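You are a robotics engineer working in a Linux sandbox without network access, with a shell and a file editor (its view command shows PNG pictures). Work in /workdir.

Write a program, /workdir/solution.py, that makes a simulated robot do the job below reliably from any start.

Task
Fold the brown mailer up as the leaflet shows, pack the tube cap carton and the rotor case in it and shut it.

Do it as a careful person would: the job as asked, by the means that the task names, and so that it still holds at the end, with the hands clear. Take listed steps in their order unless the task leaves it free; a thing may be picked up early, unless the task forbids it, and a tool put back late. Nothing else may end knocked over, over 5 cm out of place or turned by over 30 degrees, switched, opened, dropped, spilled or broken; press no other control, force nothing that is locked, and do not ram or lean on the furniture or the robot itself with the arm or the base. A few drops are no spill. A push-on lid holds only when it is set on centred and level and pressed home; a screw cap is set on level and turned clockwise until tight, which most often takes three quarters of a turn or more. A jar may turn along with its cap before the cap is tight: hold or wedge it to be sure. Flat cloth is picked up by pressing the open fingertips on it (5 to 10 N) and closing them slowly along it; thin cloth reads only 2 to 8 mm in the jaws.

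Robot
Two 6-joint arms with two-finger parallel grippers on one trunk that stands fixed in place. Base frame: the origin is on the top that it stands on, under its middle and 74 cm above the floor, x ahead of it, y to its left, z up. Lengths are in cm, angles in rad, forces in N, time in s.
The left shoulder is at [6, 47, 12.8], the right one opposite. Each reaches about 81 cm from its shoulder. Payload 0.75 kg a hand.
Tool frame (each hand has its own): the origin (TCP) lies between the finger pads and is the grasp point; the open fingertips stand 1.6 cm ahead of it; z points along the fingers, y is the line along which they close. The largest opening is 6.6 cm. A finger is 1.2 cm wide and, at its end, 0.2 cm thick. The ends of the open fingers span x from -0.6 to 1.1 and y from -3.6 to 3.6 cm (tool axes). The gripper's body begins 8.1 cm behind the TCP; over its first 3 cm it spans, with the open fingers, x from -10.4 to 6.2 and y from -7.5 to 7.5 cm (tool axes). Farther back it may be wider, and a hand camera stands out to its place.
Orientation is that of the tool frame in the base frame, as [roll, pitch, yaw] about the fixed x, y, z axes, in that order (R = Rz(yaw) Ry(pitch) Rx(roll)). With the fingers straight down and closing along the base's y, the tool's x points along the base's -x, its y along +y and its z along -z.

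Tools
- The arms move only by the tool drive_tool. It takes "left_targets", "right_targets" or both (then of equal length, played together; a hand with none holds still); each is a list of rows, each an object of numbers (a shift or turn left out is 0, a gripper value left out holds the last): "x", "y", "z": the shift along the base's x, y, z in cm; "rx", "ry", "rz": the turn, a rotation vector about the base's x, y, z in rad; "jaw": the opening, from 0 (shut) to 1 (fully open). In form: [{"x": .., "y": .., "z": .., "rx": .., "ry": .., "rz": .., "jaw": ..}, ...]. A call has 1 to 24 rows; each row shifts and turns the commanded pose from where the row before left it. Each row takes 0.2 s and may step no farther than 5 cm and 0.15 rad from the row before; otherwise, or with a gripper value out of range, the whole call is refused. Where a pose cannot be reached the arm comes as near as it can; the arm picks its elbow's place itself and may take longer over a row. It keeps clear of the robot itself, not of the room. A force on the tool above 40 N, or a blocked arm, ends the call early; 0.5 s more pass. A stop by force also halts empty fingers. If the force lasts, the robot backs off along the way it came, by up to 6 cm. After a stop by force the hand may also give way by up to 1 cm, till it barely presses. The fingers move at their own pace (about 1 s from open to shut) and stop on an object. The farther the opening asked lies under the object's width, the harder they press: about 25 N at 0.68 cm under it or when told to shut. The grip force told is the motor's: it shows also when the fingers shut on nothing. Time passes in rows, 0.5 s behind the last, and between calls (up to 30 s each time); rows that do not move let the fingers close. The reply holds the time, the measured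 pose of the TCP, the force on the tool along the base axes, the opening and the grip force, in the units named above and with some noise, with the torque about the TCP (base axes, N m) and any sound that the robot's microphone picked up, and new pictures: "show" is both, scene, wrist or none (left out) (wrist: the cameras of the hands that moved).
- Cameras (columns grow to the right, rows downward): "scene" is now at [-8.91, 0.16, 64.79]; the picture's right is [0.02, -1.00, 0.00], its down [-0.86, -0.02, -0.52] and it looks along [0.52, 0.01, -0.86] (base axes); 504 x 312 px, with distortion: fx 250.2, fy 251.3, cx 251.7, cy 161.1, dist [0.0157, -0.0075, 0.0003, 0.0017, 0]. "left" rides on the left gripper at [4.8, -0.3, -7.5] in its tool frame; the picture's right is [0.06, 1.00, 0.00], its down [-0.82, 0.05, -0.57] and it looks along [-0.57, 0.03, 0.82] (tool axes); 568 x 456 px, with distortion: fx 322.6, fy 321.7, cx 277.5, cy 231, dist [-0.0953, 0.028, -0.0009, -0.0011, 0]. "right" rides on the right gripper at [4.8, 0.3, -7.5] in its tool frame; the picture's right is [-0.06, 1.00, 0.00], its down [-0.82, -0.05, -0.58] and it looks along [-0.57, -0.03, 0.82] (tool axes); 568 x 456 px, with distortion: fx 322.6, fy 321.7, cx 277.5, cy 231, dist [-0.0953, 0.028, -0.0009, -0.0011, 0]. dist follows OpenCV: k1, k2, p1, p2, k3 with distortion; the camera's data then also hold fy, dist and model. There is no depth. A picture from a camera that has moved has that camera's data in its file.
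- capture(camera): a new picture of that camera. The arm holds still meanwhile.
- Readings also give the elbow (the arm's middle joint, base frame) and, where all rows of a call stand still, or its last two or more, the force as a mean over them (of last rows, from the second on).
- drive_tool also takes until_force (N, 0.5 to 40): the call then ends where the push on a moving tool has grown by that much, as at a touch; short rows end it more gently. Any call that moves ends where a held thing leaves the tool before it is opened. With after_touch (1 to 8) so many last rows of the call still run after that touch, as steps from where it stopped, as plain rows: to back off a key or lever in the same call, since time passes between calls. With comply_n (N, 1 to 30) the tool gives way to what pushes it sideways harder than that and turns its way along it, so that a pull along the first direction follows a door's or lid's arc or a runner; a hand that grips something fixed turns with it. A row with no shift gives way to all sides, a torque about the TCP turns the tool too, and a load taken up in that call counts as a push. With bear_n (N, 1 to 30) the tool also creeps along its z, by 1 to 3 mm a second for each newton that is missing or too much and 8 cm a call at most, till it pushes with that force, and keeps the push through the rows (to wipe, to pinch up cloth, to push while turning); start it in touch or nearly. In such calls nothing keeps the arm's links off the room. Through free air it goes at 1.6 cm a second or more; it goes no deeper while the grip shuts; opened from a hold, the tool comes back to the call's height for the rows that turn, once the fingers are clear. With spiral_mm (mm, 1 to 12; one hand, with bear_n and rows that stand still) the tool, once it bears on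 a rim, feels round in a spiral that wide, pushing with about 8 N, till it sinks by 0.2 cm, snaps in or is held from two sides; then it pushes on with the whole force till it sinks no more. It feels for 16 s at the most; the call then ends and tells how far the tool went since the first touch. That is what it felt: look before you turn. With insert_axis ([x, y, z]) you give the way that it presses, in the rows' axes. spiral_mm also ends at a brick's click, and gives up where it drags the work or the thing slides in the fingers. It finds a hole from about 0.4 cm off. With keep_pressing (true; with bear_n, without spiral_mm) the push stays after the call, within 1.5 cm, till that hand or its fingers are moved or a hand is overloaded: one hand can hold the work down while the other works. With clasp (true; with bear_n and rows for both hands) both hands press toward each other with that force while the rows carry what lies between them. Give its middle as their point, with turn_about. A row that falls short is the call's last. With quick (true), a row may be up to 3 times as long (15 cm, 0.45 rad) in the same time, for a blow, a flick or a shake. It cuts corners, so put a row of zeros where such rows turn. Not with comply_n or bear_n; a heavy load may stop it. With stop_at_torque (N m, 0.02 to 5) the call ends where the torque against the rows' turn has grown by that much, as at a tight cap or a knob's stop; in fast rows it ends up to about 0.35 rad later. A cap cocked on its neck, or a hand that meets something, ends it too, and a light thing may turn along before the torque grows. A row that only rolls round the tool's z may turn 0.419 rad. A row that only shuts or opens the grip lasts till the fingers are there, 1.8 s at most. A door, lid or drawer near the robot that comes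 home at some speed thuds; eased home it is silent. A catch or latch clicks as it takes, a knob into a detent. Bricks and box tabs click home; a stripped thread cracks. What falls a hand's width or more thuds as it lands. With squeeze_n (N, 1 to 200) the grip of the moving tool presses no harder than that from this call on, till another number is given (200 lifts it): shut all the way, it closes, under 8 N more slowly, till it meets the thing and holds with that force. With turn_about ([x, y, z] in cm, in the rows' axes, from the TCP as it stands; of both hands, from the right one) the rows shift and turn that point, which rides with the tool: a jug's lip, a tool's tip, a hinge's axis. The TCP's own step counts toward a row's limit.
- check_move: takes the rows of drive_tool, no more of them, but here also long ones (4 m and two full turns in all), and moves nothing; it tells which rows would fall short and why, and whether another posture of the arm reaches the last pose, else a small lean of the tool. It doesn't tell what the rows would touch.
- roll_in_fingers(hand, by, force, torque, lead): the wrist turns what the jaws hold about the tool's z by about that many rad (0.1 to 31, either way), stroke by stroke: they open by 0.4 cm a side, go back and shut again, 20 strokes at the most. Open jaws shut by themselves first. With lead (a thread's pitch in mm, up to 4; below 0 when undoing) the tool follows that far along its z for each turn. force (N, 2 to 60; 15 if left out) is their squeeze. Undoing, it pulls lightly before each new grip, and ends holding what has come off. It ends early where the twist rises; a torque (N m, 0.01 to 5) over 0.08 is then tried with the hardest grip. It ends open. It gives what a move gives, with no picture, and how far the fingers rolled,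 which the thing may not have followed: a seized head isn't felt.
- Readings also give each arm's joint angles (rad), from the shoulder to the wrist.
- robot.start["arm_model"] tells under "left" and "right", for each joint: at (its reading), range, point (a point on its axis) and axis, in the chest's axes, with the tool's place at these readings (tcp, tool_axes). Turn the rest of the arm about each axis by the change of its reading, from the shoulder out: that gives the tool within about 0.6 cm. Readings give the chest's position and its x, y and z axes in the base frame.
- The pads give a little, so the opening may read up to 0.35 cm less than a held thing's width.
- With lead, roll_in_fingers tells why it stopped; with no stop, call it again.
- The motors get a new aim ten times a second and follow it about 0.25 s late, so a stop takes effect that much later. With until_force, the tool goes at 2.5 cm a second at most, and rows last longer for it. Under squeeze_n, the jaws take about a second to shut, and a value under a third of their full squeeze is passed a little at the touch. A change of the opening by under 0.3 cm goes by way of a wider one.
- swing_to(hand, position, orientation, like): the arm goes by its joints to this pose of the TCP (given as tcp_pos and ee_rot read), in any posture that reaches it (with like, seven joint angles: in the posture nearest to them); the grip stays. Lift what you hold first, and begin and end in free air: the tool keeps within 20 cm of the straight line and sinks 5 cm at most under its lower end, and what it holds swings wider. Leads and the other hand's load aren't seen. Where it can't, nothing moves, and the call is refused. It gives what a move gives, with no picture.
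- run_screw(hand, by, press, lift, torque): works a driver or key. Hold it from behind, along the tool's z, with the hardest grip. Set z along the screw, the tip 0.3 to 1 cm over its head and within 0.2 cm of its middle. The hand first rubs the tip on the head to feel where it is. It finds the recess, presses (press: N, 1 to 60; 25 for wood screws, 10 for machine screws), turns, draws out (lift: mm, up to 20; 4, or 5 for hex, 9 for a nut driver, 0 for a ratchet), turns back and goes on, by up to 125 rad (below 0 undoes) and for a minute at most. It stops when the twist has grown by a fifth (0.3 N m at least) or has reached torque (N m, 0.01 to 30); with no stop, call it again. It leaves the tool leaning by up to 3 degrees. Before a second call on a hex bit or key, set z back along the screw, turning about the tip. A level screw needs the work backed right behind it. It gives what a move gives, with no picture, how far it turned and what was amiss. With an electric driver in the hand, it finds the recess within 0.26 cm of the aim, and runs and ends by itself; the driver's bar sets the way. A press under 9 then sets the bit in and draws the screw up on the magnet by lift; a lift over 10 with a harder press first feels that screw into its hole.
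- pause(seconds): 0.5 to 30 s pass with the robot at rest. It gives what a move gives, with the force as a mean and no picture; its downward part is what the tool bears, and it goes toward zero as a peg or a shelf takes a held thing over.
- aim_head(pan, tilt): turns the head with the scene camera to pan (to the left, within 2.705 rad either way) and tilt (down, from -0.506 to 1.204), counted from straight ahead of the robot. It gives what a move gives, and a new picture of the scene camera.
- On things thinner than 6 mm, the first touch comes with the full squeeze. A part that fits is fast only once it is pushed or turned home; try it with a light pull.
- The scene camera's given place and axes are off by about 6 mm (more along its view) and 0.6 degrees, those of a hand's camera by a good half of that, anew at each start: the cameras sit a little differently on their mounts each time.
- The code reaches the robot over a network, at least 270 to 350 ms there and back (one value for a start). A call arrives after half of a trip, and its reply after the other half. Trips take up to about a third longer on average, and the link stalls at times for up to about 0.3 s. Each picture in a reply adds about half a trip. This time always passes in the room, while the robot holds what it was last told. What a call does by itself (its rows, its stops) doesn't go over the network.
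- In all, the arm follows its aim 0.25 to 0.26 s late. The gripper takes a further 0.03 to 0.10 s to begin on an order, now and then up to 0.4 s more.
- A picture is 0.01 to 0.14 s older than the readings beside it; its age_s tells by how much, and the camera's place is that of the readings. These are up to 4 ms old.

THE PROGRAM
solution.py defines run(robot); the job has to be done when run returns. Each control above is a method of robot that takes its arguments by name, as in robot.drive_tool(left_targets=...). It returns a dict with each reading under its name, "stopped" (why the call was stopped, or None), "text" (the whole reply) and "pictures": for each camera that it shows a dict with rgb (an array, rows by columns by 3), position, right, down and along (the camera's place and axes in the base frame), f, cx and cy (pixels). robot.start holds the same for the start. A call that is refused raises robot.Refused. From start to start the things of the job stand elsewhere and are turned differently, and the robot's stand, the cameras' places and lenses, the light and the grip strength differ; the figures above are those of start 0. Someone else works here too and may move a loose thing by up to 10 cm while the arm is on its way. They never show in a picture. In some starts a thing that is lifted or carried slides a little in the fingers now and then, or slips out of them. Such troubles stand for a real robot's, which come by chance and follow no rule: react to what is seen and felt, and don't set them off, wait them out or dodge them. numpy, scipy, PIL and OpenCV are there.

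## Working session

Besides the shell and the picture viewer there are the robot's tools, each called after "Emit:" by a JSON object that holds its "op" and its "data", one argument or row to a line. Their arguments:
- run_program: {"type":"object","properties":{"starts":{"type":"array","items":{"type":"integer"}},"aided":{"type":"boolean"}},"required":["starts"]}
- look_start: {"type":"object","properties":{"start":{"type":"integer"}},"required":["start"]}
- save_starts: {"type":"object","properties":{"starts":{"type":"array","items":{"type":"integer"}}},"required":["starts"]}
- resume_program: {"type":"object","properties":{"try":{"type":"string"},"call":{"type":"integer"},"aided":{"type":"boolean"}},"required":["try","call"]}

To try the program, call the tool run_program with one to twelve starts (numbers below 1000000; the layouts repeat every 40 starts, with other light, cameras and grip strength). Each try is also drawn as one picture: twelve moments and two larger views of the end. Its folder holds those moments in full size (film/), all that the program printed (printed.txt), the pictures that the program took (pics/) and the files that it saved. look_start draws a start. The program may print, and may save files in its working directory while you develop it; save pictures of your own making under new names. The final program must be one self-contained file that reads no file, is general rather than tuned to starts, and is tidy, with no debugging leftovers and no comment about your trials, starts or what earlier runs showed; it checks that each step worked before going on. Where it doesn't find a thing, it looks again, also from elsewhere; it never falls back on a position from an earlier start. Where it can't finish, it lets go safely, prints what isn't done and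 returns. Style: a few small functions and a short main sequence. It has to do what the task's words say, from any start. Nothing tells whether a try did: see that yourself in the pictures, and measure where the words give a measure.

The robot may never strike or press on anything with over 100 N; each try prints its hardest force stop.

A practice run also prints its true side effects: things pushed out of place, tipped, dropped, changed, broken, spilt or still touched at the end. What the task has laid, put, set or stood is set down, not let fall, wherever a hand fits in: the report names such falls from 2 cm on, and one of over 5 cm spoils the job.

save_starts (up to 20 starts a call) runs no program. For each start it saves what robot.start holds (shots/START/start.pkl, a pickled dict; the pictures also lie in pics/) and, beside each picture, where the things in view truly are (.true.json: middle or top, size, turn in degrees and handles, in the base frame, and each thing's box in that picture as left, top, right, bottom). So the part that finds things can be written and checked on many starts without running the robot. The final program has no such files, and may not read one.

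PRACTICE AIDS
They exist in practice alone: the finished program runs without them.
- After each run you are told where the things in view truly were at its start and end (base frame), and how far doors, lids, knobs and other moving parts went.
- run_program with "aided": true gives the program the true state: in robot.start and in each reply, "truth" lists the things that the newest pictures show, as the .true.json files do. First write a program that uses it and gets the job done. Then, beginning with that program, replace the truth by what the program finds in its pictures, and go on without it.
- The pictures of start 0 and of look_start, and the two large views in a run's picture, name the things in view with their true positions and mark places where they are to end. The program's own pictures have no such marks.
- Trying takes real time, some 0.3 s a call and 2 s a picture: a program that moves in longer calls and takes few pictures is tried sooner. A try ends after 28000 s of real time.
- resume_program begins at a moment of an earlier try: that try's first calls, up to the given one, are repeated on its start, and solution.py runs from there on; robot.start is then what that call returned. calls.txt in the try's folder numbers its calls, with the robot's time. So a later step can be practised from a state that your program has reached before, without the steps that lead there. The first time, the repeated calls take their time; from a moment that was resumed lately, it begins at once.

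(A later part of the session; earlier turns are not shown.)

```bash
cd /workdir; cat src/6_steps.py
```

```text
# ---------------------------------------------------------------- the steps

FLAT_X, LIFTING_X, UPRIGHT_X = 22, 31.8, 25.5  # the mailer's middle before, while and after its lid is lifted
LOOKOUT = (29, 21, 19, 0, 30, 0)
CALIBRATION_POSES = [LOOKOUT, (25, 16, 16, -29, 35, 117), (18, 21, 12, -24, 29, 83), (15, 17, 12, 39, -9, 7),
                     (18, 18, 10, 22, 46, -124), (15, 15, 10, -27, 20, -88), (25, 22, 10, 19, 38, 134)]


def calibrate(job):
    """Find the mailer, and from its outline the true poses of the cameras and the hands."""
    job.call('aim_head', pan=0, tilt=1.15)
    for _ in range(3):
        if job.sight.calibrate(job.look_from(*pose) for pose in CALIBRATION_POSES):
            break
    else:
        raise Trouble('the flat mailer was not found')
    for hand, arm in job.arms.items():
        arm.offsets = job.sight.errors[CAMERA_SLOTS[hand]][:6]
        arm.q = arm.q + arm.offsets
    job.survey()


def square_up(job, slack):
    """Drag the mailer to where the work on it is within reach, in strokes if it has far to turn."""
    box = job.box
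    x = UPRIGHT_X if box['back'] > 45 else LIFTING_X if box['front'] > 61 else FLAT_X
    slack = 7 if box['lid'] > 20 else 1 if x == LIFTING_X else slack
    for _ in range(6):
        heading = box.state['heading'] = wrap(box['heading'])
        half_raised = any(20 < box[f'{side} outer'] < 80 for side in SIDE)
        if half_raised or max(abs(heading) / 4, abs(box['x'] - x), abs(box['y'])) < slack:
            return
        stroke, yaw = np.clip(heading, -64, 64), np.clip(heading, -32, 32) - heading
        hands = ['right'] if box.latched('left') else list(SIDE)
        for hand in hands:
            if box.latched('left'):
                pinch_front(job, hand)
            else:
                spot = [min(0, 29.5 - max(x, box['x'])), (10 if yaw else 11.5) * SIDE[hand], 0.3]
                hold(job, hand, turn(Z, yaw) @ spot, turn(Z, yaw) @ lean(20, 20 * SIDE[hand], SIDE[hand] * U), 0, 8)
        drag(job, hands, x if stroke == heading else min(box['x'], 14), heading - stroke)
        for hand in hands:
            release(job, hand, 3 * box.latched('left'))
        job.survey()
    raise Trouble('the mailer does not come to its place')


def crease_inner_wall(job, hand):
    s = SIDE[hand]
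    crease(job, hand, np.array([2.5, 20.5 * s, 0]), s * V, 5.58, -s, 47)
    job.box.set(hand, inner=20)


def crease_front_wall(job, hand):
    crease(job, hand, np.array([11.14, -3, 0]), U, 5.75, 1, 51, squeeze=10.5)
    job.box.set(front=19)


def fold_front_wall(job, hand):
    """Card springs back, so each fold is taken well past upright, and more than once."""
    scoop(job, hand, 'front', Hinge([5.16, -3, HALF_CARD], U), 5.84, 50, 1, slant=20)
    carry(job, hand, 'front', [135, 80, 135, 80, 135, 78], -6 * Z)
    release(job, hand, 3)


def crease_wing(job, hand):
    crease(job, hand, np.array([-16.8, 12.1, 0]), V, 4.9, -1, 43)
    job.box.set(hand, wing=18)


def fold_back_wall(job, hand):
    """Lift the lid by its wing, which brings the back wall up, and bend the lid back out of the way."""
    holder, wall, lying = OTHER[hand], PANELS['back'][1], job.box['back'] < 45
    if lying:
        hold(job, holder, [-1.9, 0, 0.3], lean(22, 0, V), OPEN)
    if job.box['back'] < 15:
        scoop(job, hand, 'left wing', Hinge([-16.5, 7.2, HALF_CARD], V), 4.9, 43, 1, slant=-5, wrist=-1)
        carry(job, hand, 'left wing', [(25, 0, 22)], 3 * wall.normal(25))
    else:
        pinch(job, hand, 'left wing', (-16.5, 10), [sin(5), -cos(5), 0], 1, wrist=-1)
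    if lying:
        carry(job, hand, 'left wing', [(55, 0, 8)], 3 * wall.normal(55))
        drag(job, [holder, hand], UPRIGHT_X + 1)
        carry(job, hand, 'left wing', [(85, 0, 0), (42, 0, 0)], [3 * U, 0 * U])
        release(job, holder, distance=7, then=2 * U - 5 * V + 3 * Z)
    hold(job, holder, [1.3, -13.3, 0.3], lean(0, -42, -U), 5)
    carry(job, hand, 'left wing', [(70, 0, 0), (128, 0, 0), (135, -45, 0), (152, -70, 0), (76, -30, 0)],
          [3 * U - 3 * Z, -4 * Z, -2.5 * U - 11 * Z, -2.5 * U - 9 * Z, -Z])
    release(job, hand, 3, 4.5, then=5 * U + 4 * Z)
    release(job, holder)


def fold_ears(job, hand):
    s = SIDE[hand]
    hold_side(job, OTHER[hand])
    for wall, way, slant in (('back', -1, 26), ('front', 1, 12)):
        ear = f'{hand} {wall} ear'
        if job.box[ear] < 65:
            pinch(job, hand, ear, (8 * way, 11.6 * s), [-way * cos(slant), -s * sin(slant), 0], -s * way)
            carry(job, hand, ear, [146, 82, 146, 82, 146, 86])
            release(job, hand, 2.5, then=5 * Z + 5 * s * V)
    release(job, OTHER[hand])


def raise_side(job, hand):
    """Stand the side wall up, then grip it lower down to break the stiff crease along its top."""
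    s, inner = SIDE[hand], f'{hand} inner'
    wall = Hinge([1.5, 8.33 * s, HALF_CARD], s * V)
    hold_side(job, OTHER[hand])
    if sum(job.box[fold] for fold in lineage(inner)) < 35:
        scoop(job, hand, inner, Hinge([2, 14.92 * s, HALF_CARD], s * V), 5.58, 50, -s)
    else:
        pinch(job, hand, inner, (2, 18.2 * s), -s * V, -s, jaw=4)
    carry(job, hand, inner, [(45, 0, 30), (90, 0, 20), (46, 0, 20)], [2 * wall.normal(45), -2 * s * V, 0 * Z])
    release(job, hand, 4.6, 4, then=0 * Z)
    angle = job.box[f'{hand} outer']
    job.move(hand, Goal(wall.at(angle, 13, 1.1), wall.hand(angle, -s)), Goal(wall.at(angle, 6.14, 1.1), stride=1))
    job.move(hand, Goal(wall.at(angle, 6.14, 0.6), jaw=2.5, stride=0.2),
             Goal(wall.at(angle, 6.14), jaw=0.3, stride=0.2), wait=0)
    job.grip(hand, most=1.0)
    job.box.set(hand, top=0, inner=0)
    carry(job, hand, inner, [(29, 52, 0), (9, 121, 0), (45, 58, 0)], [-wall.normal(29), -2 * wall.normal(9), 0 * Z])
    release(job, hand, 4.6, 7, then=2 * Z)
    job.box.set(hand, outer=37, top=52, inner=16)
    release(job, OTHER[hand])


def ear_grip(box, side):
    """The goal that sets two fingertips on the sloping top edges of this side's ears."""
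    s = SIDE[side]
    front, back = box.on(f'{side} front ear', 9.64, 12 * s), box.on(f'{side} back ear', -9.64, 12 * s)
    return Goal((front + back) / 2, lean(0, 15 * s, s * U), min(OPEN, front[0] - back[0] - 0.2))


def draw_walls_up(job, hand):
    """Pull the two ears under this hand together, which stands the front and back walls upright."""
    box, goals = job.box, []
    start = box['front'], box['back'], box[f'{hand} front ear'], box[f'{hand} back ear'], 5
    for front, back, front_ear, back_ear, force in np.linspace(start, (92, 90, 96, 96, 10), 9):
        box.set(front=front, back=back)
        box.set(hand, front_ear=front_ear, back_ear=back_ear)
        goals.append(ear_grip(box, hand)._replace(force=-force * Z))
    job.move(hand, *goals)
    box.set(hand, front_ear=80, back_ear=80)


def straddle(box, side, outer, top, inner, radius, tilt, play):
    """The goal with one fingertip on the inner wall and the other one outside the outer wall."""
    s = SIDE[side]
    box.set(side, outer=outer, top=top, inner=inner)
    wall, axes = PANELS[f'{side} outer'][1], lean(0, tilt * s, V)
    point, across = box.on(f'{side} inner', 0, s * (14.92 + radius), -HALF_CARD), s * axes[:, 1]
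    jaw = min(OPEN, (wall.at(outer, 0, -HALF_CARD) - point) @ wall.normal(outer) / (across @ wall.normal(outer)) + play)
    return Goal(point + across * jaw / 2, axes, jaw)


def between(stages, count):
    """Evenly spaced rows from each stage to the next."""
    return [row for start, end in zip(stages, stages[1:]) for row in np.linspace(start, end, count + 1)[1:]]


def roll_side(job, hand):
    """Roll the inner wall over the ears and press its tab into the slot."""
    box, s, holder = job.box, SIDE[hand], OTHER[hand]
    braced, clicks = not box.latched(holder), job.clicks
    if braced:
        grip = ear_grip(box, holder)
        job.approach(holder, grip._replace(point=grip.point + 5 * Z), folds=['front', 'back'])
        grip = ear_grip(box, holder)
        job.move(holder, grip._replace(point=grip.point + 0.8 * Z), grip._replace(force=-4 * Z, stride=0.3))
    else:
        hold_side(job, holder)
    stages = [(box[f'{hand} outer'], box[f'{hand} top'], box[f'{hand} inner'], 3.5, 55, 2.2), (55, 66, 20, 3.5, 55, 2.2),
              (63, 66, 22, 3.6, 47, 0.4), (88, 66, 26, 4, 28, 0), (91, 80, 30, 4, 25, 0), (91, 85, 55, 4, 20, 0),
              (91, 85, 72, 4.2, 10, 0), (91, 80, 92, 4.6, 0, 0)]
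    first = straddle(box, hand, *stages[0])
    job.approach(hand, first._replace(point=first.point + 2 * s * V + 4 * Z))
    job.move(hand, Goal(first.point + 1.2 * s * V), *[straddle(box, hand, *row) for row in between(stages[:4], 6)])
    if braced:
        draw_walls_up(job, holder)
    job.move(hand, *[straddle(box, hand, *row) for row in between(stages[3:], 6)])
    box.set(hand, outer=90, top=90, inner=90)
    latch(job, hand, clicks)
    release(job, holder, distance=7)


def latch(job, hand, clicks):
    """Squeeze the double wall, rock it, stroke it down and press on its top, till its tab clicks home."""
    s = SIDE[hand]
    foot, ridge = np.array([0, 8 * s, 1.5]), np.array([0, 7.9 * s, 6.2])
    rocking = [Goal(axes=lean(0, -8 * s, V), force=-8 * Z), Goal(axes=lean(0, -16 * s, V), force=-8 * Z)]
    stroking = [Goal(foot, lean(0, 0, V), 1.6), Goal(foot + 1.5 * Z), Goal(jaw=0), Goal(), Goal(),
                Goal(foot, force=-22 * Z, stride=0.3)]
    for goals, squeeze in (([Goal(foot, lean(0, 0, V), 0, -3 * Z, 1)], FULL_SQUEEZE), (rocking[:1], FULL_SQUEEZE),
                           (rocking[1:], FULL_SQUEEZE), (stroking, 11), (rocking, FULL_SQUEEZE)):
        if job.clicks == clicks:
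            job.move(hand, *goals, wait=3, squeeze_n=squeeze)
    job.move(hand, Goal(foot, lean(0, 0, V), 1.5), Goal(jaw=3), Goal(foot + 7 * Z), wait=0, squeeze_n=FULL_SQUEEZE)
    if job.clicks == clicks:
        job.move(hand, Goal(jaw=0), Goal(ridge + 0.8 * Z), Goal(ridge, force=-4 * Z, stride=0.3),
                 Goal(force=-12 * Z), wait=2)
    release(job, hand, distance=3)


def fold_flap(job, hand):
    hold_front(job, OTHER[hand])
    pinch(job, hand, 'flap', (-24, 5), [sin(15), -cos(15), 0], 1, jaw=5, distance=10, wrist=-1)
    carry(job, hand, 'flap', [128, 66])
    release(job, hand, 2.5, 9, then=3 * V)
    release(job, OTHER[hand], 3)


def fold_wing(job, hand):
    """Turn the wing a little by hand, then push it round and squeeze it flat against the lid."""
    box, s, wing = job.box, SIDE[hand], f'{hand} wing'
    hinge = Hinge([-15.5, 7.2 * s, HALF_CARD], s * V)

    def behind(angle, gap=0.):
        yaw, (rotation, shift) = np.interp(angle, [0, 110], [35, 0]), box.place('lid')
        across = hinge.normal(-yaw)
        point = hinge.at(angle, 3.8, -np.interp(angle, [40, 110], [0.35, 0.15]) - gap)
        jaw = max(0, point[2] + np.interp(angle, [80, 130], [1, 0]))
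        axes = tool(-hinge.along(-yaw) + tan(25) * U, s * across)
        return Goal(rotation @ (point - jaw / 2 * across) + shift, rotation @ axes, jaw)

    hold_front(job, OTHER[hand])
    if box[wing] < 14:
        pinch(job, hand, wing, (-16.8, 10.3 * s), [cos(27), -s * sin(27), 0], s, jaw=4)
        carry(job, hand, wing, [50, 21])
        release(job, hand, 2.5, 6, then=6 * s * V)
        job.play({hand: job.to_post(hand, *LOOKOUT)}, 0)
    first = behind(box[wing], 1.5)
    job.approach(hand, first._replace(point=first.point - 3.5 * first.axes[:, 2]), wrist=-1, folds=lineage(wing))
    job.move(hand, behind(box[wing], 1.5), *map(behind, np.linspace(box[wing], 170, 18)))
    job.move(hand, *map(behind, np.linspace(160, 90, 7)), wait=0)
    box.set(hand, wing=95)
    release(job, hand, distance=5, then=2 * s * V + 4 * Z)
    release(job, OTHER[hand], 3)


def shut_lid(job, hand):
    """Bring the lid over with one finger behind it, while the other one steers the flap inside the front wall."""
    box, s, holder = job.box, SIDE[hand], OTHER[hand]

    def steer(back, lid, flap, tilt, play):
        box.set(back=back, lid=lid, flap=flap)
        axes, outside = lean(tilt, 8 * s, U - 0.2 * s * V), -box.place('lid')[0][:, 2]
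        point, across = box.on('flap', -24.2, s, -HALF_CARD), axes[:, 1]
        jaw = np.clip(((point - box.on('lid', -18, 0, -HALF_CARD)) @ outside + play) / (across @ outside), 2.5, OPEN)
        return Goal(point - jaw / 2 * across, axes, jaw, np.clip(lid / 50, 0, 1) * (-2 * U - 4.5 * Z))

    def press(lid, tilt, jaw):
        box.set(lid=lid)
        axes = lean(tilt, 8 * s, U - 0.2 * s * V)
        return Goal(box.on('lid', -17.8, s, -HALF_CARD) + jaw / 2 * axes[:, 1], axes, jaw, -4 * Z)

    hold(job, holder, [0, -8.15 * s, 6.2], lean(0, -48 * s, V), 0, force=15)
    stages = np.array([(box['back'], box['lid'], box['flap'], -5, 1.3), (88, 0, 72, 0, 1.3), (89, 25, 84, 0, 1.3),
                       (89, 40, 103, 8, 0.8), (89, 48, 121, 20, 0.1), (89, 60, 124, 30, 0.1), (89, 70, 117, 32, 0.1)])
    stages[:, 1] = stages[:, 1].clip(min(box['lid'], 50))
    first = steer(*stages[0])
    job.approach(hand, Goal(first.point - 6 * first.axes[:, 2], first.axes, first.jaw))
    job.move(hand, *[steer(*row) for row in [stages[0], *between(stages, 7)]])
    if job.lag(hand)[2] > 1:
        raise Trouble('the flap did not go in')
    job.move(hand, *[press(*row) for row in between([(70, 32, job.arms[hand].jaw), (92, 8, 5.6)], 8)],
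             Goal(force=-10 * Z))
    box.set(lid=90, flap=90)
    release(job, hand)
    release(job, holder)
```

```bash
cd /workdir; cat src/8_main.py; cat src/5_skills.py
```

```text
# ---------------------------------------------------------------- the job

# What to do, with which hand or item, and how far it must leave the folds bent at least (0: only measure).
STEPS = [
    *[(crease_inner_wall, hand, named(hand, inner=13)) for hand in SIDE],
    (crease_front_wall, 'right', named(front=13)),
    (fold_front_wall, 'right', named(front=62)),
    (crease_wing, 'left', named(left_wing=12)),
    (fold_back_wall, 'left', named(back=65, lid=-20, left_wing=0)),
    *[(fold_ears, hand, named(hand, back_ear=65, front_ear=65, wing=0)) for hand in SIDE],
    *[step for hand in SIDE for step in ((raise_side, hand, named(hand, outer=25, top=30, inner=0)),
                                         (roll_side, hand, named(hand, outer=80, top=0, inner=0)))],
    (fold_flap, 'left', named(flap=50)),
    *[(fold_wing, hand, named(hand, wing=80)) for hand in SIDE],
    *[(pack, name, {}) for name in SIZES],
    (shut_lid, 'right', named(lid=80, flap=0)),
]


def let_go(job):
    """Open both hands where they are and draw them back."""
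    for hand in SIDE:
        try:
            release(job, hand, min(OPEN, job.width(hand) + 2), 3)
        except Trouble as trouble:
            print(f'The {hand} hand could not draw back: {trouble}.')


def attempt(job, step, subject, least):
    """Do one step and check it by eye; where it goes wrong, let go, look again and repeat it."""
    for slack in (1.5, 1.5, 1.5, 1, 1, 1):
        before = dict(job.box.state)
        try:
            if job.box['back'] < 45:
                make_room(job)
            square_up(job, slack)
            step(job, subject)
            job.survey(list(least))
            if all(job.box[fold] * np.sign(angle) >= abs(angle) for fold, angle in least.items()):
                return
            print(f'{step.__name__} ({subject}) did not take.')
        except Trouble as trouble:
            print(f'{step.__name__} ({subject}): {trouble}.')
            let_go(job)
            job.box.state.update({fold: before[fold] for fold in FOLDS})
            job.survey(list(least))
    raise Trouble(f'{step.__name__} ({subject}) keeps failing')


def run(robot):
    job, remaining = Job(robot), list(STEPS)
    try:
        calibrate(job)
        while remaining:
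            attempt(job, *remaining[0])
            remaining.pop(0)
        print('The mailer is folded, packed and shut.')
    except Trouble as trouble:
        let_go(job)
        print(f'Stopped: {trouble}. Not done:', ', '.join(f'{step.__name__} ({what})' for step, what, _ in remaining))


# ---------------------------------------------------------------- handling the card

CARD_FRICTION = 0.7
ARM_STIFFNESS = 3.5  # N per cm, sideways


def hold(job, hand, spot, axes, jaw, force=12):
    """Press the mailer down with the fingertips."""
    spot = np.array(spot, float)
    job.approach(hand, Goal(spot + 7 * Z, axes, jaw), TIP - 0.6 * np.sign(axes[2, 0]) * U)
    job.move(hand, Goal(spot + 1.2 * Z), Goal(spot, force=-4 * Z, stride=0.4), Goal(force=-force * Z))
    if abs(job.lag(hand)[2]) > 0.55:
        raise Trouble(f'the {hand} hand did not come down on the card')


def release(job, hand, jaw=None, distance=5, then=5 * Z):
    """Let go where the hand has got to, and draw it back along its fingers."""
    point, axes = job.pose(hand, measured=True)
    back = point - distance * axes[:, 2]
    job.move(hand, Goal(point, axes), Goal(jaw=jaw), Goal(back), Goal(back + then, stride=3), wait=0,
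             squeeze_n=FULL_SQUEEZE)


def drag(job, hands, x, heading=0):
    """Slide the mailer to the robot's centre line with the hands that hold it."""
    box, there = job.box, Mailer()
    there.set(x=x, heading=heading)
    points, axes = zip(*map(job.pose, hands))
    forces = np.array([job.arms[hand].force for hand in hands])

    def slide(target, pulls):
        start, plans = np.array([box['x'], box['y'], box['heading']]), {hand: [] for hand in hands}
        for place in np.linspace(start, target, 3 + int(norm((target - start) * [1, 1, 0.25])))[1:]:
            box.set(**dict(zip(('x', 'y', 'heading'), place)))
            for hand, *pose, force in zip(hands, points, axes, forces + pulls):
                arm = job.arms[hand]
                plans[hand].append((job.joints(hand, *pose, np.sign(arm.q[4])), force, arm.jaw))
        job.play(plans)
        return np.array([box.axes @ job.lag(hand) for hand in hands]) * [1, 1, 0]

    target, ways = np.array([x, 0, heading]), there.to_base(points) - box.to_base(points)
    pulls = CARD_FRICTION * (-forces[:, 2:]).clip(0) * ways / norm(ways, axis=1, keepdims=True).clip(1)
    lags = slide(target, pulls)
    if abs(lags).max() > 0.6:
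        lags = slide(target, pulls - ARM_STIFFNESS * lags)
    slide(target + lags.mean(0), 0)


def crease(job, hand, edge, outward, length, flip, fold, squeeze=9.5):
    """Start a fold: one fingertip holds the card down while the other one lifts its edge."""
    jaw, press = min(OPEN, length + 0.9), -1.48 * squeeze * Z
    spot = edge - (jaw - 0.66) * outward + 0.3 * Z

    def tilted(angle):
        return turn(np.cross(outward, Z), angle) @ tool(-Z, -flip * outward)

    # Touching down with each fingertip in turn tells the tilt at which the outer one is as low as it can be.
    job.approach(hand, Goal(spot + 5 * Z, tilted(-5.5), jaw), TIP + flip * jaw / 2 * V)
    job.move(hand, Goal(spot + Z), Goal(spot, force=-5 * Z, stride=0.4), wait=2)
    point, axes = job.pose(hand, measured=True)
    job.move(hand, Goal(axes=tilted(1), force=-8 * Z), wait=2)
    step = point[2] - flip * jaw * axes[2, 1] - job.pose(hand, measured=True)[0][2]
    level = np.degrees(step / jaw) - 0.2
    # The width of the grip tells how far from the crease the inner fingertip stands.
    for tries_left in (3, 2, 1, 0):
        job.move(hand, Goal(spot, tilted(level), force=press), wait=0)
        job.grip(hand, length - 0.9, jaw + 0.2, press, squeeze)
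        miss = job.width(hand) - length + 0.02
        if abs(miss) < 0.13 or not tries_left:
            break
        above, spot = spot + 0.5 * Z, spot + 0.7 * miss * outward
        job.move(hand, Goal(jaw=jaw, force=-8 * Z), Goal(above), Goal(spot + 0.5 * Z))
    job.arms[hand].tip = TIP + flip * job.width(hand) / 2 * V
    spot = job.pose(hand)[0] + job.lag(hand) * [1, 1, 0]
    # The edge is likeliest to slip off the finger while the crease first gives, so that part goes slowly.
    angles = np.r_[0.6, 1.5, 3:11:2.5, 12:26, 27:fold + 1:4]
    job.move(hand, *[Goal(spot, tilted(level + angle), force=press) for angle in angles])
    job.move(hand, Goal(jaw=min(OPEN, job.width(hand) + 0.5), force=press), Goal(spot + 0.3 * Z),
             Goal(spot + 2 * Z - 1.5 * tilted(fold)[:, 2]), Goal(spot + 8 * Z, tilted(20)),
             wait=0, squeeze_n=FULL_SQUEEZE)


def scoop(job, hand, panel, hinge, length, angle, flip, slant=0, wrist=1):
    """Get one finger under a barely raised panel, with the hand at `angle`, and pinch it up to that angle."""
    axes = hinge.hand(angle, flip, slant)

    def entry(back):
        under_edge = hinge.at(job.box[panel], length, -HALF_CARD) - 0.45 * hinge.normal(angle)
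        depth = min(2.3, (under_edge[2] - 0.15 - 0.2 * cos(angle)) / sin(angle) - 0.6 * abs(sin(slant)))
        jaw = depth * tan(angle - job.box[panel]) + 1.5
        point = under_edge - depth * hinge.along(angle) + jaw / 2 * hinge.normal(angle)
        return Goal(point - back * axes[:, 2], axes, jaw), depth / cos(angle - job.box[panel])

    def squeezed(fold):
        gap = depth * sin(angle - fold)
        point = hinge.at(fold, length - depth) - gap / 2 * hinge.normal(angle)
        return Goal(point, jaw=gap + 0.3, force=-2 * Z * (fold > job.box[panel]), stride=1)

    job.approach(hand, entry(4)[0], wrist=wrist, folds=[panel])
    inside, depth = entry(0)
    job.move(hand, entry(3)[0], inside._replace(stride=1))
    job.move(hand, *map(squeezed, np.linspace(job.box[panel], angle, 6)), wait=0)
    job.box.state[panel] = angle
    job.grip(hand, force=-2 * Z)


def pinch(job, hand, panel, spot, fingers, flip, jaw=3.2, distance=7, wrist=1):
    """Take a raised panel between the jaws; `spot` and `fingers` are given on the flat blank."""
    def at(back):
        axes = job.box.place(panel)[0] @ tool(fingers, flip * Z)
        return Goal(job.box.on(panel, *spot) - back * axes[:, 2], axes, jaw)

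    job.approach(hand, at(distance), wrist=wrist, folds=lineage(panel))
    job.move(hand, at(distance - 1), at(0), wait=0)
    job.grip(hand)


def carry(job, hand, panel, stages, forces=0 * Z):
    """Move the hand that grips a panel so that its innermost folds pass through these stages."""
    box, stages = job.box, np.reshape(stages, (len(stages), -1))
    folds = lineage(panel)[-stages.shape[1]:]
    (point, axes), (rotation, shift) = job.pose(hand), box.place(panel)
    point, axes = (point - shift) @ rotation, rotation.T @ axes
    last, goals = np.r_[[box[fold] for fold in folds], job.arms[hand].force @ box.axes], []
    for stage in np.hstack([stages, np.broadcast_to(forces, (len(stages), 3))]):
        for between in np.linspace(last, stage, 2 + int(abs(stage - last)[:-3].max() / 6.2))[1:]:
            box.state.update(zip(folds, between))
            rotation, shift = box.place(panel)
            goals.append(Goal(rotation @ point + shift, rotation @ axes, force=between[-3:]))
        last = stage
    job.move(hand, *goals)
    if job.width(hand) < 0.1:
        raise Trouble(f'the {panel} slipped out of the {hand} hand')


def hold_side(job, hand):
    """Hold the mailer by this hand's side: on the flat wall, or on top of the finished one."""
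    s = SIDE[hand]
    if job.box.latched(hand):
        hold(job, hand, [0, 7.9 * s, 6.2], lean(0, 35 * s, s * U), 6)
    else:
        hold(job, hand, [0, 11.5 * s, 0.3], lean(0, 30 * s, s * U), OPEN)


def pinch_front(job, hand):
    s = SIDE[hand]
    pinch(job, hand, 'front', (9, 2.8 * s), [-cos(35), -s * sin(35), 0], -s, jaw=3)


def hold_front(job, hand):
    pinch_front(job, hand)
    carry(job, hand, 'front', [91], -8 * Z)
```

```bash
cd /workdir; cat src/4_moves.py
```

```text
# ---------------------------------------------------------------- moving

OPEN = 6.6
FULL_SQUEEZE = 200
ROWS_PER_CALL = 24
ARM_ALOFT, FOREARM_UP = np.array([0.6, -0.41, 1.75]), np.array([0, -0.15, -0.3, 0, 0, 0])


class Goal(NamedTuple):
    """A pose of the fingertips, with the opening and the push to have there; None keeps what is."""
    point: np.ndarray = None
    axes: np.ndarray = None
    jaw: float = None
    force: np.ndarray = 0 * Z
    stride: float = 2.


class Arm:
    """What one arm was last told, in its true joint angles."""

    def __init__(self, hand, reply):
        self.hand, self.offsets, self.tip, self.jaw = hand, np.zeros(6), TIP, OPEN
        self.halt(reply)

    def measured(self, reply):
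        return read_joints(reply, self.hand) + self.offsets

    def halt(self, reply):
        """Take note of a stop, which leaves the commanded pose only roughly known."""
        self.q, self.way, self.force, self.unsure = self.measured(reply), np.zeros(6), 0 * Z, True
        self.command = forward(self.hand, self.q - self.offsets + lead(self.hand, self.q, self.way))

    def row(self, q, force, jaw):
        """The row that brings the soft joints to q, with this push at the fingertips."""
        self.way = np.clip(self.way + (q - self.q) / 0.002, -1, 1)
        self.q, self.force, self.jaw = q, force, jaw
        push = force @ jacobian(self.hand, q, self.tip)[:3] / STIFFNESS
        place, rotation = forward(self.hand, q - self.offsets + lead(self.hand, q, self.way) + push)
        shift, twist = place - self.command[0], rotvec(rotation @ self.command[1].T)
        share = 1 / max(1, norm(shift) / 4.95, norm(twist) / 0.149)
        self.command = self.command[0] + share * shift, spin(share * twist) @ self.command[1]
        values = np.r_[share * shift, share * twist, np.clip(jaw / OPEN, 0, 1)]
        return dict(zip(('x', 'y', 'z', 'rx', 'ry', 'rz', 'jaw'), values.tolist()))


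class Job:
    """The robot, what is known about the mailer and the items, and moves in the mailer's frame."""

    def __init__(self, robot):
        self.robot, self.reply, self.box = robot, robot.start, Mailer()
        self.sight = Sight(self.box)
        self.arms = {hand: Arm(hand, self.reply) for hand in SIDE}
        self.packed, self.clicks = {}, 0

    def call(self, control, **arguments):
        try:
            self.reply = getattr(self.robot, control)(**arguments)
        except self.robot.Refused as refusal:
            raise Trouble(f'{control} was refused: {refusal}') from None
        self.clicks += 'click' in self.reply['text']

    def width(self, hand):
        return self.reply[f'{hand}_grip_width']

    def pose(self, hand, measured=False):
        """The fingertips' place and axes as last told, or as measured."""
        arm = self.arms[hand]
        place, rotation = forward(hand, arm.measured(self.reply) if measured else arm.q)
        return self.box.from_base(place + rotation @ arm.tip), self.box.axes.T @ rotation

    def lag(self, hand):
        return self.pose(hand, measured=True)[0] - self.pose(hand)[0]

    def fixed(self, point, axes, jaw=OPEN):
        """The goal for a pose that is given in the base frame."""
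        return Goal(self.box.from_base(point), self.box.axes.T @ axes, jaw)

    def joints(self, hand, point, axes, wrist):
        rotation = self.box.axes @ axes
        q = inverse(hand, self.box.to_base(point) - rotation @ self.arms[hand].tip, rotation, wrist)
        if q is None:
            raise Trouble(f'the {hand} hand cannot reach')
        return q

    def plan(self, hand, goals):
        """The joint angles, push and opening for each row of straight moves through these goals."""
        arm, plan = self.arms[hand], []
        last = Goal(*self.pose(hand), arm.jaw, arm.force @ self.box.axes)
        for goal in goals:
            goal = Goal(*(old if new is None else new for old, new in zip(last, goal)))
            shift, twist, push = goal.point - last.point, rotvec(goal.axes @ last.axes.T), goal.force - last.force
            count = 1 + int(max(norm(shift) / goal.stride, norm(twist) / 0.11, norm(push) / 5))
            for k in np.arange(1, count + 1) / count:
                q = self.joints(hand, last.point + k * shift, spin(k * twist) @ last.axes, np.sign(arm.q[4]))
                plan.append((q, self.box.axes @ (last.force + k * push), last.jaw + k * (goal.jaw - last.jaw)))
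            last = goal
        if abs(np.diff([arm.q] + [q for q, _, _ in plan], axis=0)).max() > 0.8:
            raise Trouble(f'the {hand} wrist cannot follow')
        return plan

    def route(self, hand, goal, tip=TIP, wrist=1):
        """A plan that goes by the joints through free air. Where the arm needs a swing, it comes from above."""
        arm, plan = self.arms[hand], []
        arm.tip = tip
        stations = [self.joints(hand, goal.point, goal.axes, wrist)]
        if arm.unsure or wrist * arm.q[4] < 0:
            stations.insert(0, stations[0] + FOREARM_UP)
            self.swing(hand, np.r_[ARM_ALOFT, stations[0][3:]])
        for start, end in zip([arm.q] + stations, stations):
            poses = [forward(hand, q) for q in np.linspace(start, end, 21)]
            count = 1 + int(20 * max(max(norm(b[0] - a[0]) / 4, norm(rotvec(b[1] @ a[1].T)) / 0.13)
                                     for a, b in zip(poses, poses[1:])))
            plan += [(q, 0 * Z, goal.jaw) for q in np.linspace(start, end, count + 1)[1:]]
        return plan

    def swing(self, hand, q):
        arm = self.arms[hand]
        place, rotation = forward(hand, q - arm.offsets)
        self.call('swing_to', hand=hand, position=place.tolist(), like=np.insert(q, 2, 0).tolist(),
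                  orientation=Rotation.from_matrix(rotation).as_euler('xyz').tolist())
        if self.reply['stopped']:
            self.halt()
            raise Trouble(self.reply['stopped'])
        arm.way, arm.q, arm.command, arm.unsure = np.sign(q - arm.q), q, (place, rotation), False

    def halt(self):
        for arm in self.arms.values():
            arm.halt(self.reply)

    def play(self, plans, wait=1, show='none', stops=3, **options):
        """Run these hands' plans together. Go on after a harmless stop; raise Trouble after any other."""
        count = max(map(len, plans.values())) + wait
        plans = {hand: plan + plan[-1:] * (count - len(plan)) for hand, plan in plans.items()}
        for first in range(0, count, ROWS_PER_CALL):
            end = first + ROWS_PER_CALL
            rows = {f'{hand}_targets': [self.arms[hand].row(*state) for state in plan[first:end]]
                    for hand, plan in plans.items()}
            self.call('drive_tool', **rows, **options, show=show if end >= count else 'none')
            stopped, cut = self.reply['stopped'], re.search(r'row (\d+).*', self.reply['text'])
            if stopped or cut:
                reached = first + (int(cut[1]) - 1 if cut else 0)
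                rest = {hand: plans[hand][reached:] if hand in plans else [(arm.q, arm.force, arm.jaw)]
                        for hand, arm in self.arms.items()}
                self.halt()
                if not stops or (stopped and 'left the tool' not in stopped):
                    raise Trouble(stopped or cut[0])
                return self.play(rest, 1, show, stops - 1, **options)

    def move(self, hand, *goals, **options):
        self.play({hand: self.plan(hand, goals)}, **options)

    def to_post(self, hand, x, y, z, forward_lean, outward_lean, roll):
        """The route to a pose for looking, which is given for the left hand and mirrored for the right."""
        s = SIDE[hand]
        axes = lean(forward_lean, s * outward_lean, s * U) @ turn(Z, s * roll)
        return self.route(hand, self.fixed([x, s * y, z], axes))

    def look_from(self, *pose):
        self.play({hand: self.to_post(hand, *pose) for hand in SIDE}, 2, 'both')
        return self.sight.views(self.reply)

    def survey(self, folds=()):
        """Take the hands out of the way, and measure where the mailer is and how far these folds stand."""
        self.sight.follow(self.look_from(*LOOKOUT), folds)

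    def approach(self, hand, goal, tip=TIP, wrist=1, folds=()):
        """Travel to a goal near the mailer and measure the mailer once more from there."""
        self.play({hand: self.route(hand, goal, tip, wrist)}, 2, 'wrist')
        self.sight.glance(self.sight.views(self.reply), folds)

    def grip(self, hand, least=0.1, most=0.7, force=0 * Z, squeeze=FULL_SQUEEZE):
        """Shut the jaws, and make sure by their width that they hold the right thing."""
        self.move(hand, Goal(jaw=0, force=force), wait=1, squeeze_n=squeeze)
        if not least < self.width(hand) < most:
            raise Trouble(f'the {hand} hand missed its grip')
```

```bash
cd /workdir; ls runs | grep 078; awk '/^== 9/,/^== 10/' runs/078_start60/log.txt | cut -c1-220 | head -70
```

```text
078_start60
078_start61
078_start62
078_start64
078_start65
078_start66
078_start67
078_start68
078_start69
078_start70
078_start71
078_start73
== 9 roll_side left from call 194 t=635 clock 07:25:02
195 638s approach<roll_side r[0. -8.6 10.8] lag[-0.4 0.2 0.2] F5 w6.10 
   #55 glance 0.98 at 26.9,0.8,1 agree 0.99 clear 8 err -0.11,0.46,0.7 back=68
196 641s roll_side r[0.1 -8.6 5.8] lag[-0.2 0.2 0.2] F14 w6.02 
197 645s approach<roll_side l[-0. 16.3 9. ] lag[0. 0.1 -0.1] F2 w6.19 
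   #56 glance 0.99 at 26.9,0.7,1 agree 0.99 clear 3 err -0.12,0.34,-0.4 Lbe=78(+5)
198 650s roll_side l[0. 6.3 5.2] lag[0.3 0.1 0.1] F6 w5.31 
199 653s draw_walls_up<roll_side r[-0.1 -7.6 4.6] lag[0.1 -0.1 0.2] F18 w1.76 
200 659s roll_side l[-0. 7.6 1.6] lag[0.5 -0.4 0.7] F8 w2.07 
201 660s roll_side l[-0. 7.6 1.6] lag[0.5 -0.4 0.7] F7 w2.07 
202 662s latch<roll_side l[0. 8. 1.5] lag[0.4 -0.6 0.8] F7 w1.74 
203 665s latch<roll_side l[-0. 8. 1.5] lag[0.4 -0.2 0.7] F19 w0.92 
204 666s latch<roll_side l[0. 8. 1.5] lag[0.4 -0.2 0.6] F22 w1.06 left hand out of reach, approached as far as the arm can: row 2 (row 2: the arm would meet the other arm; short by 0.1 cm and 0.07 rad)
205 667s latch<roll_side l[0. 8. 1.5] lag[0.4 -0.2 0.6] F22 w1.11 r[-0.1 -7.6 4.6] lag[0.1 0.2 0.3] F31 w1.89 left hand out of reach, approached as far as the arm can: row 1 (row 1: the arm would meet the other arm; shor
206 668s latch<roll_side l[0. 8. 1.5] lag[0.4 -0.1 0.6] F30 w1.25 r[-0.1 -7.6 4.6] lag[0.1 0.1 0.3] F37 w1.86 left hand out of reach, approached as far as the arm can: row 1 (row 1: the arm would meet the other arm; shor
207 669s latch<roll_side l[0. 8. 1.5] lag[0.4 -0.1 0.6] F5 w1.29 r[-0.1 -7.6 4.6] lag[0.1 0.1 0.3] F4 w2.00 left hand out of reach, approached as far as the arm can: row 1 (row 1: the arm would meet the other arm; short 
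! roll_side (left): stopped in row 2 (right hand): the force on the tool passed its limit at 41 N (the readings are from after the stop); the commanded pose is now the measured one.
208 671s release<let_go l[0.4 7.2 10.1] lag[0. 0.7 -7.8] F2 w3.28 left hand out of reach, approached as far as the arm can: row 3 (row 3: the arm would meet the other arm; short by 2.3 cm and 0.017 rad) | stopped in row 
! The left hand could not draw back: stopped in row 3 (left hand): the arm was blocked (arm near the other arm); the commanded pose is now the measured one.
209 673s release<let_go r[0. -8.3 12.8] lag[-0.1 -0.3 -0.3] F3 w3.84 
210 676s swing<route 
211 678s swing<route 
212 680s look_from<survey l[2.3 20.2 19. ] lag[-0.1 0.1 -0.3] F3 w6.57 r[1.9 -21.8 19. ] lag[0. 0.2 0.1] F2 w6.59 
   #57 follow 0.70 at 26.9,0.7,1 agree 0.95 clear 64 err -0.07,0.49,-0.1 Lfe=90 Lbe=89 Lout=90 Ltop=80(+10) Linn=100(-10)
213 685s approach<roll_side r[-0. -8.6 10.1] lag[-0.1 -0.1 -0.3] F6 w3.60 
   #58 glance 0.99 at 26.9,0.7,1 agree 0.99 clear 6 err -0.11,0.53,-0.1 front=82 back=82 Ltop=80(+10) Linn=100(-10)
214 688s roll_side r[0. -8.6 5.2] lag[-0.1 0. 0.2] F12 w3.51 
215 692s approach<roll_side l[-0. 10.6 4.9] lag[0. 0.1 -0. ] F2 w3.98 
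   #59 glance 0.98 at 26.8,0.6,1 agree 0.99 clear 2 err -0.16,0.38,-0.0 Ltop=80(+10) Linn=100(-10) Rfe=82 Rbe=82
216 694s roll_side l[-0. 6.3 5.2] lag[0.2 3.4 -3. ] F14 w5.05 stopped in row 5 (left hand): the force on the tool passed its limit at 75 N (the readings are from after the stop); the commanded pose is now the measured on
! roll_side (left): stopped in row 5 (left hand): the force on the tool passed its limit at 75 N (the readings are from after the stop); the commanded pose is now the measured one.
217 696s release<let_go l[0.2 12.2 9. ] lag[0.1 -0.1 0.2] F4 w6.59 
218 698s release<let_go r[0.1 -9.2 13.3] lag[-0.1 -0. -0.2] F4 w5.57 
219 700s swing<route 
220 702s swing<route 
221 704s look_from<survey l[2.5 20.4 19. ] lag[0.1 0.2 -0. ] F2 w6.59 r[1.8 -21.6 19. ] lag[-0.2 -0.3 -0.2] F3 w6.57 
   #60 follow 0.93 at 26.8,1.7,2 agree 0.95 clear 64 err -0.05,0.36,0.0 Ltop=80(+10) Linn=100(-10) Rfe=64(+17) Rbe=65(+16)
222 708s approach<pinch r[6.4 -6.8 9.6] lag[0.2 0.2 0. ] F7 w2.97 
   #61 glance 0.98 at 26.9,1.8,2 agree 0.98 clear 9 err 0.05,0.52,-0.4 Ltop=80(+10) Linn=100(-10) Rfe=64(+17) Rbe=65(+16)
223 710s pinch<pinch_front r[5.6 -2.8 4. ] lag[-0.1 -0. 0. ] F7 w2.97 
224 712s grip<pinch r[5.6 -2.8 4. ] lag[0. 0.1 0. ] F4 w0.20 
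225 714s slide<drag r[5.6 -2.8 4. ] lag[0.1 0.1 0.1] F8 w0.18 
226 715s slide<drag r[5.6 -2.8 4. ] lag[-0. 0.1 0.2] F7 w0.18 
227 718s release<square_up r[6. -5.6 13.2] lag[-0.1 0. -0.2] F3 w2.98 
228 720s look_from<survey l[3.4 20.9 19. ] lag[0. 0.2 -0.2] F1 w6.59 r[3.4 -21.1 19. ] lag[-0.2 0.1 0.1] F5 w6.58 
   #62 follow 0.95 at 25.6,0.1,0 agree 0.94 clear 76 err -0.05,0.47,0.2 Ltop=80(+10) Linn=100(-10) Rfe=64(+17) Rbe=65(+16)
229 723s approach<roll_side r[-0. -8.6 10.1] lag[-0.4 -0. 0.2] F6 w3.37 
   #63 glance 0.98 at 25.6,0.1,0 agree 0.99 clear 7 err -0.11,0.53,0.2 Ltop=80(+10) Linn=100(-10) Rfe=64(+17) Rbe=65(+16)
230 725s roll_side r[0. -8.6 5.1] lag[0.2 -0.3 -0.1] F9 w3.44 
231 729s approach<roll_side l[-0. 10.6 4.9] lag[0.2 0.2 -0.1] F2 w3.91 
   #64 glance 0.93 at 26.1,-0.7,-0 agree 0.99 clear 2 err 0.48,-0.43,-0.0 tilt 2 Ltop=80(+10) Linn=99(-9) Rfe=60(+21) Rbe=64(+18)
232 731s roll_side l[-0. 6.3 5.2] lag[0.3 3.5 -2.9] F1 w4.98 stopped in row 5 (left hand): the force on the tool passed its limit at 52 N (the readings are from after the stop); the commanded pose is now the measured one
! roll_side (left): stopped in row 5 (left hand): the force on the tool passed its limit at 52 N (the readings are from after the stop); the commanded pose is now the measured one.
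233 733s release<let_go l[0.3 12.2 9.1] lag[0. 0.2 0.1] F3 w6.59 
234 736s release<let_go r[-0.3 -8.9 12.7] lag[0.1 -0. -0.2] F3 w5.47 
235 738s swing<route 
236 740s swing<route 
237 742s look_from<survey l[2.9 21.7 19. ] lag[0. 0.2 -0.3] F2 w6.59 r[2.9 -20.3 19. ] lag[-0.3 0.1 0.1] F3 w6.58 
   #65 follow 0.85 at 25.2,-1.5,-3 agree 0.92 clear 97 err -0.08,0.65,0.2 Ltop=80(+10) Linn=99(-9) Rfe=61(+20) Rbe=73(+8)
238 747s approach<pinch r[6.4 -6.8 9.6] lag[0.1 0.3 -0.3] F5 w2.98 
   #66 glance 0.98 at 25.5,-1.5,-3 agree 0.98 clear 8 err 0.20,0.61,-0.3 back=91(-3) lid=-27(-5) Ltop=80(+10) Linn=99(-9) Rfe=61(+20) Rbe=73(+8)
239 749s pinch<pinch_front r[5.5 -2.8 4. ] lag[0.2 0. -0. ] F5 w2.98 
240 750s grip<pinch r[5.5 -2.8 4. ] lag[0.1 0.2 0.1] F6 w0.20 
241 752s slide<drag r[5.5 -2.8 4. ] lag[0.2 -0. 0.1] F6 w0.18 
242 754s slide<drag r[5.5 -2.8 4. ] lag[0. 0. 0.1] F6 w0.18 
243 756s release<square_up r[5.8 -5.6 13.2] lag[0. 0.1 0. ] F4 w2.98 
244 758s look_from<survey l[3.3 21. 19. ] lag[-0. 0.2 -0.5] F2 w6.59 r[3.3 -21. 19. ] lag[0.1 0. -0.1] F6 w6.58 
   #67 follow 0.92 at 25.8,-0.3,0 agree 0.94 clear 75 err -0.12,0.50,0.4 Lwin=10(+4) Ltop=80(+10) Linn=99(-9) Rfe=61(+20) Rbe=73(+8) Rwin=1(+6)
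245 762s approach<roll_side r[0.2 -8.6 9.7] lag[0.2 0.2 0. ] F5 w2.52 
   #68 glance 0.99 at 25.8,-0.3,1 agree 0.99 clear 5 err -0.14,0.48,0.6 front=85 lid=-27(-8) Ltop=80(+10) Linn=99(-9) Rfe=61(+20) Rbe=73(+8) Rwin=1(+6)
```

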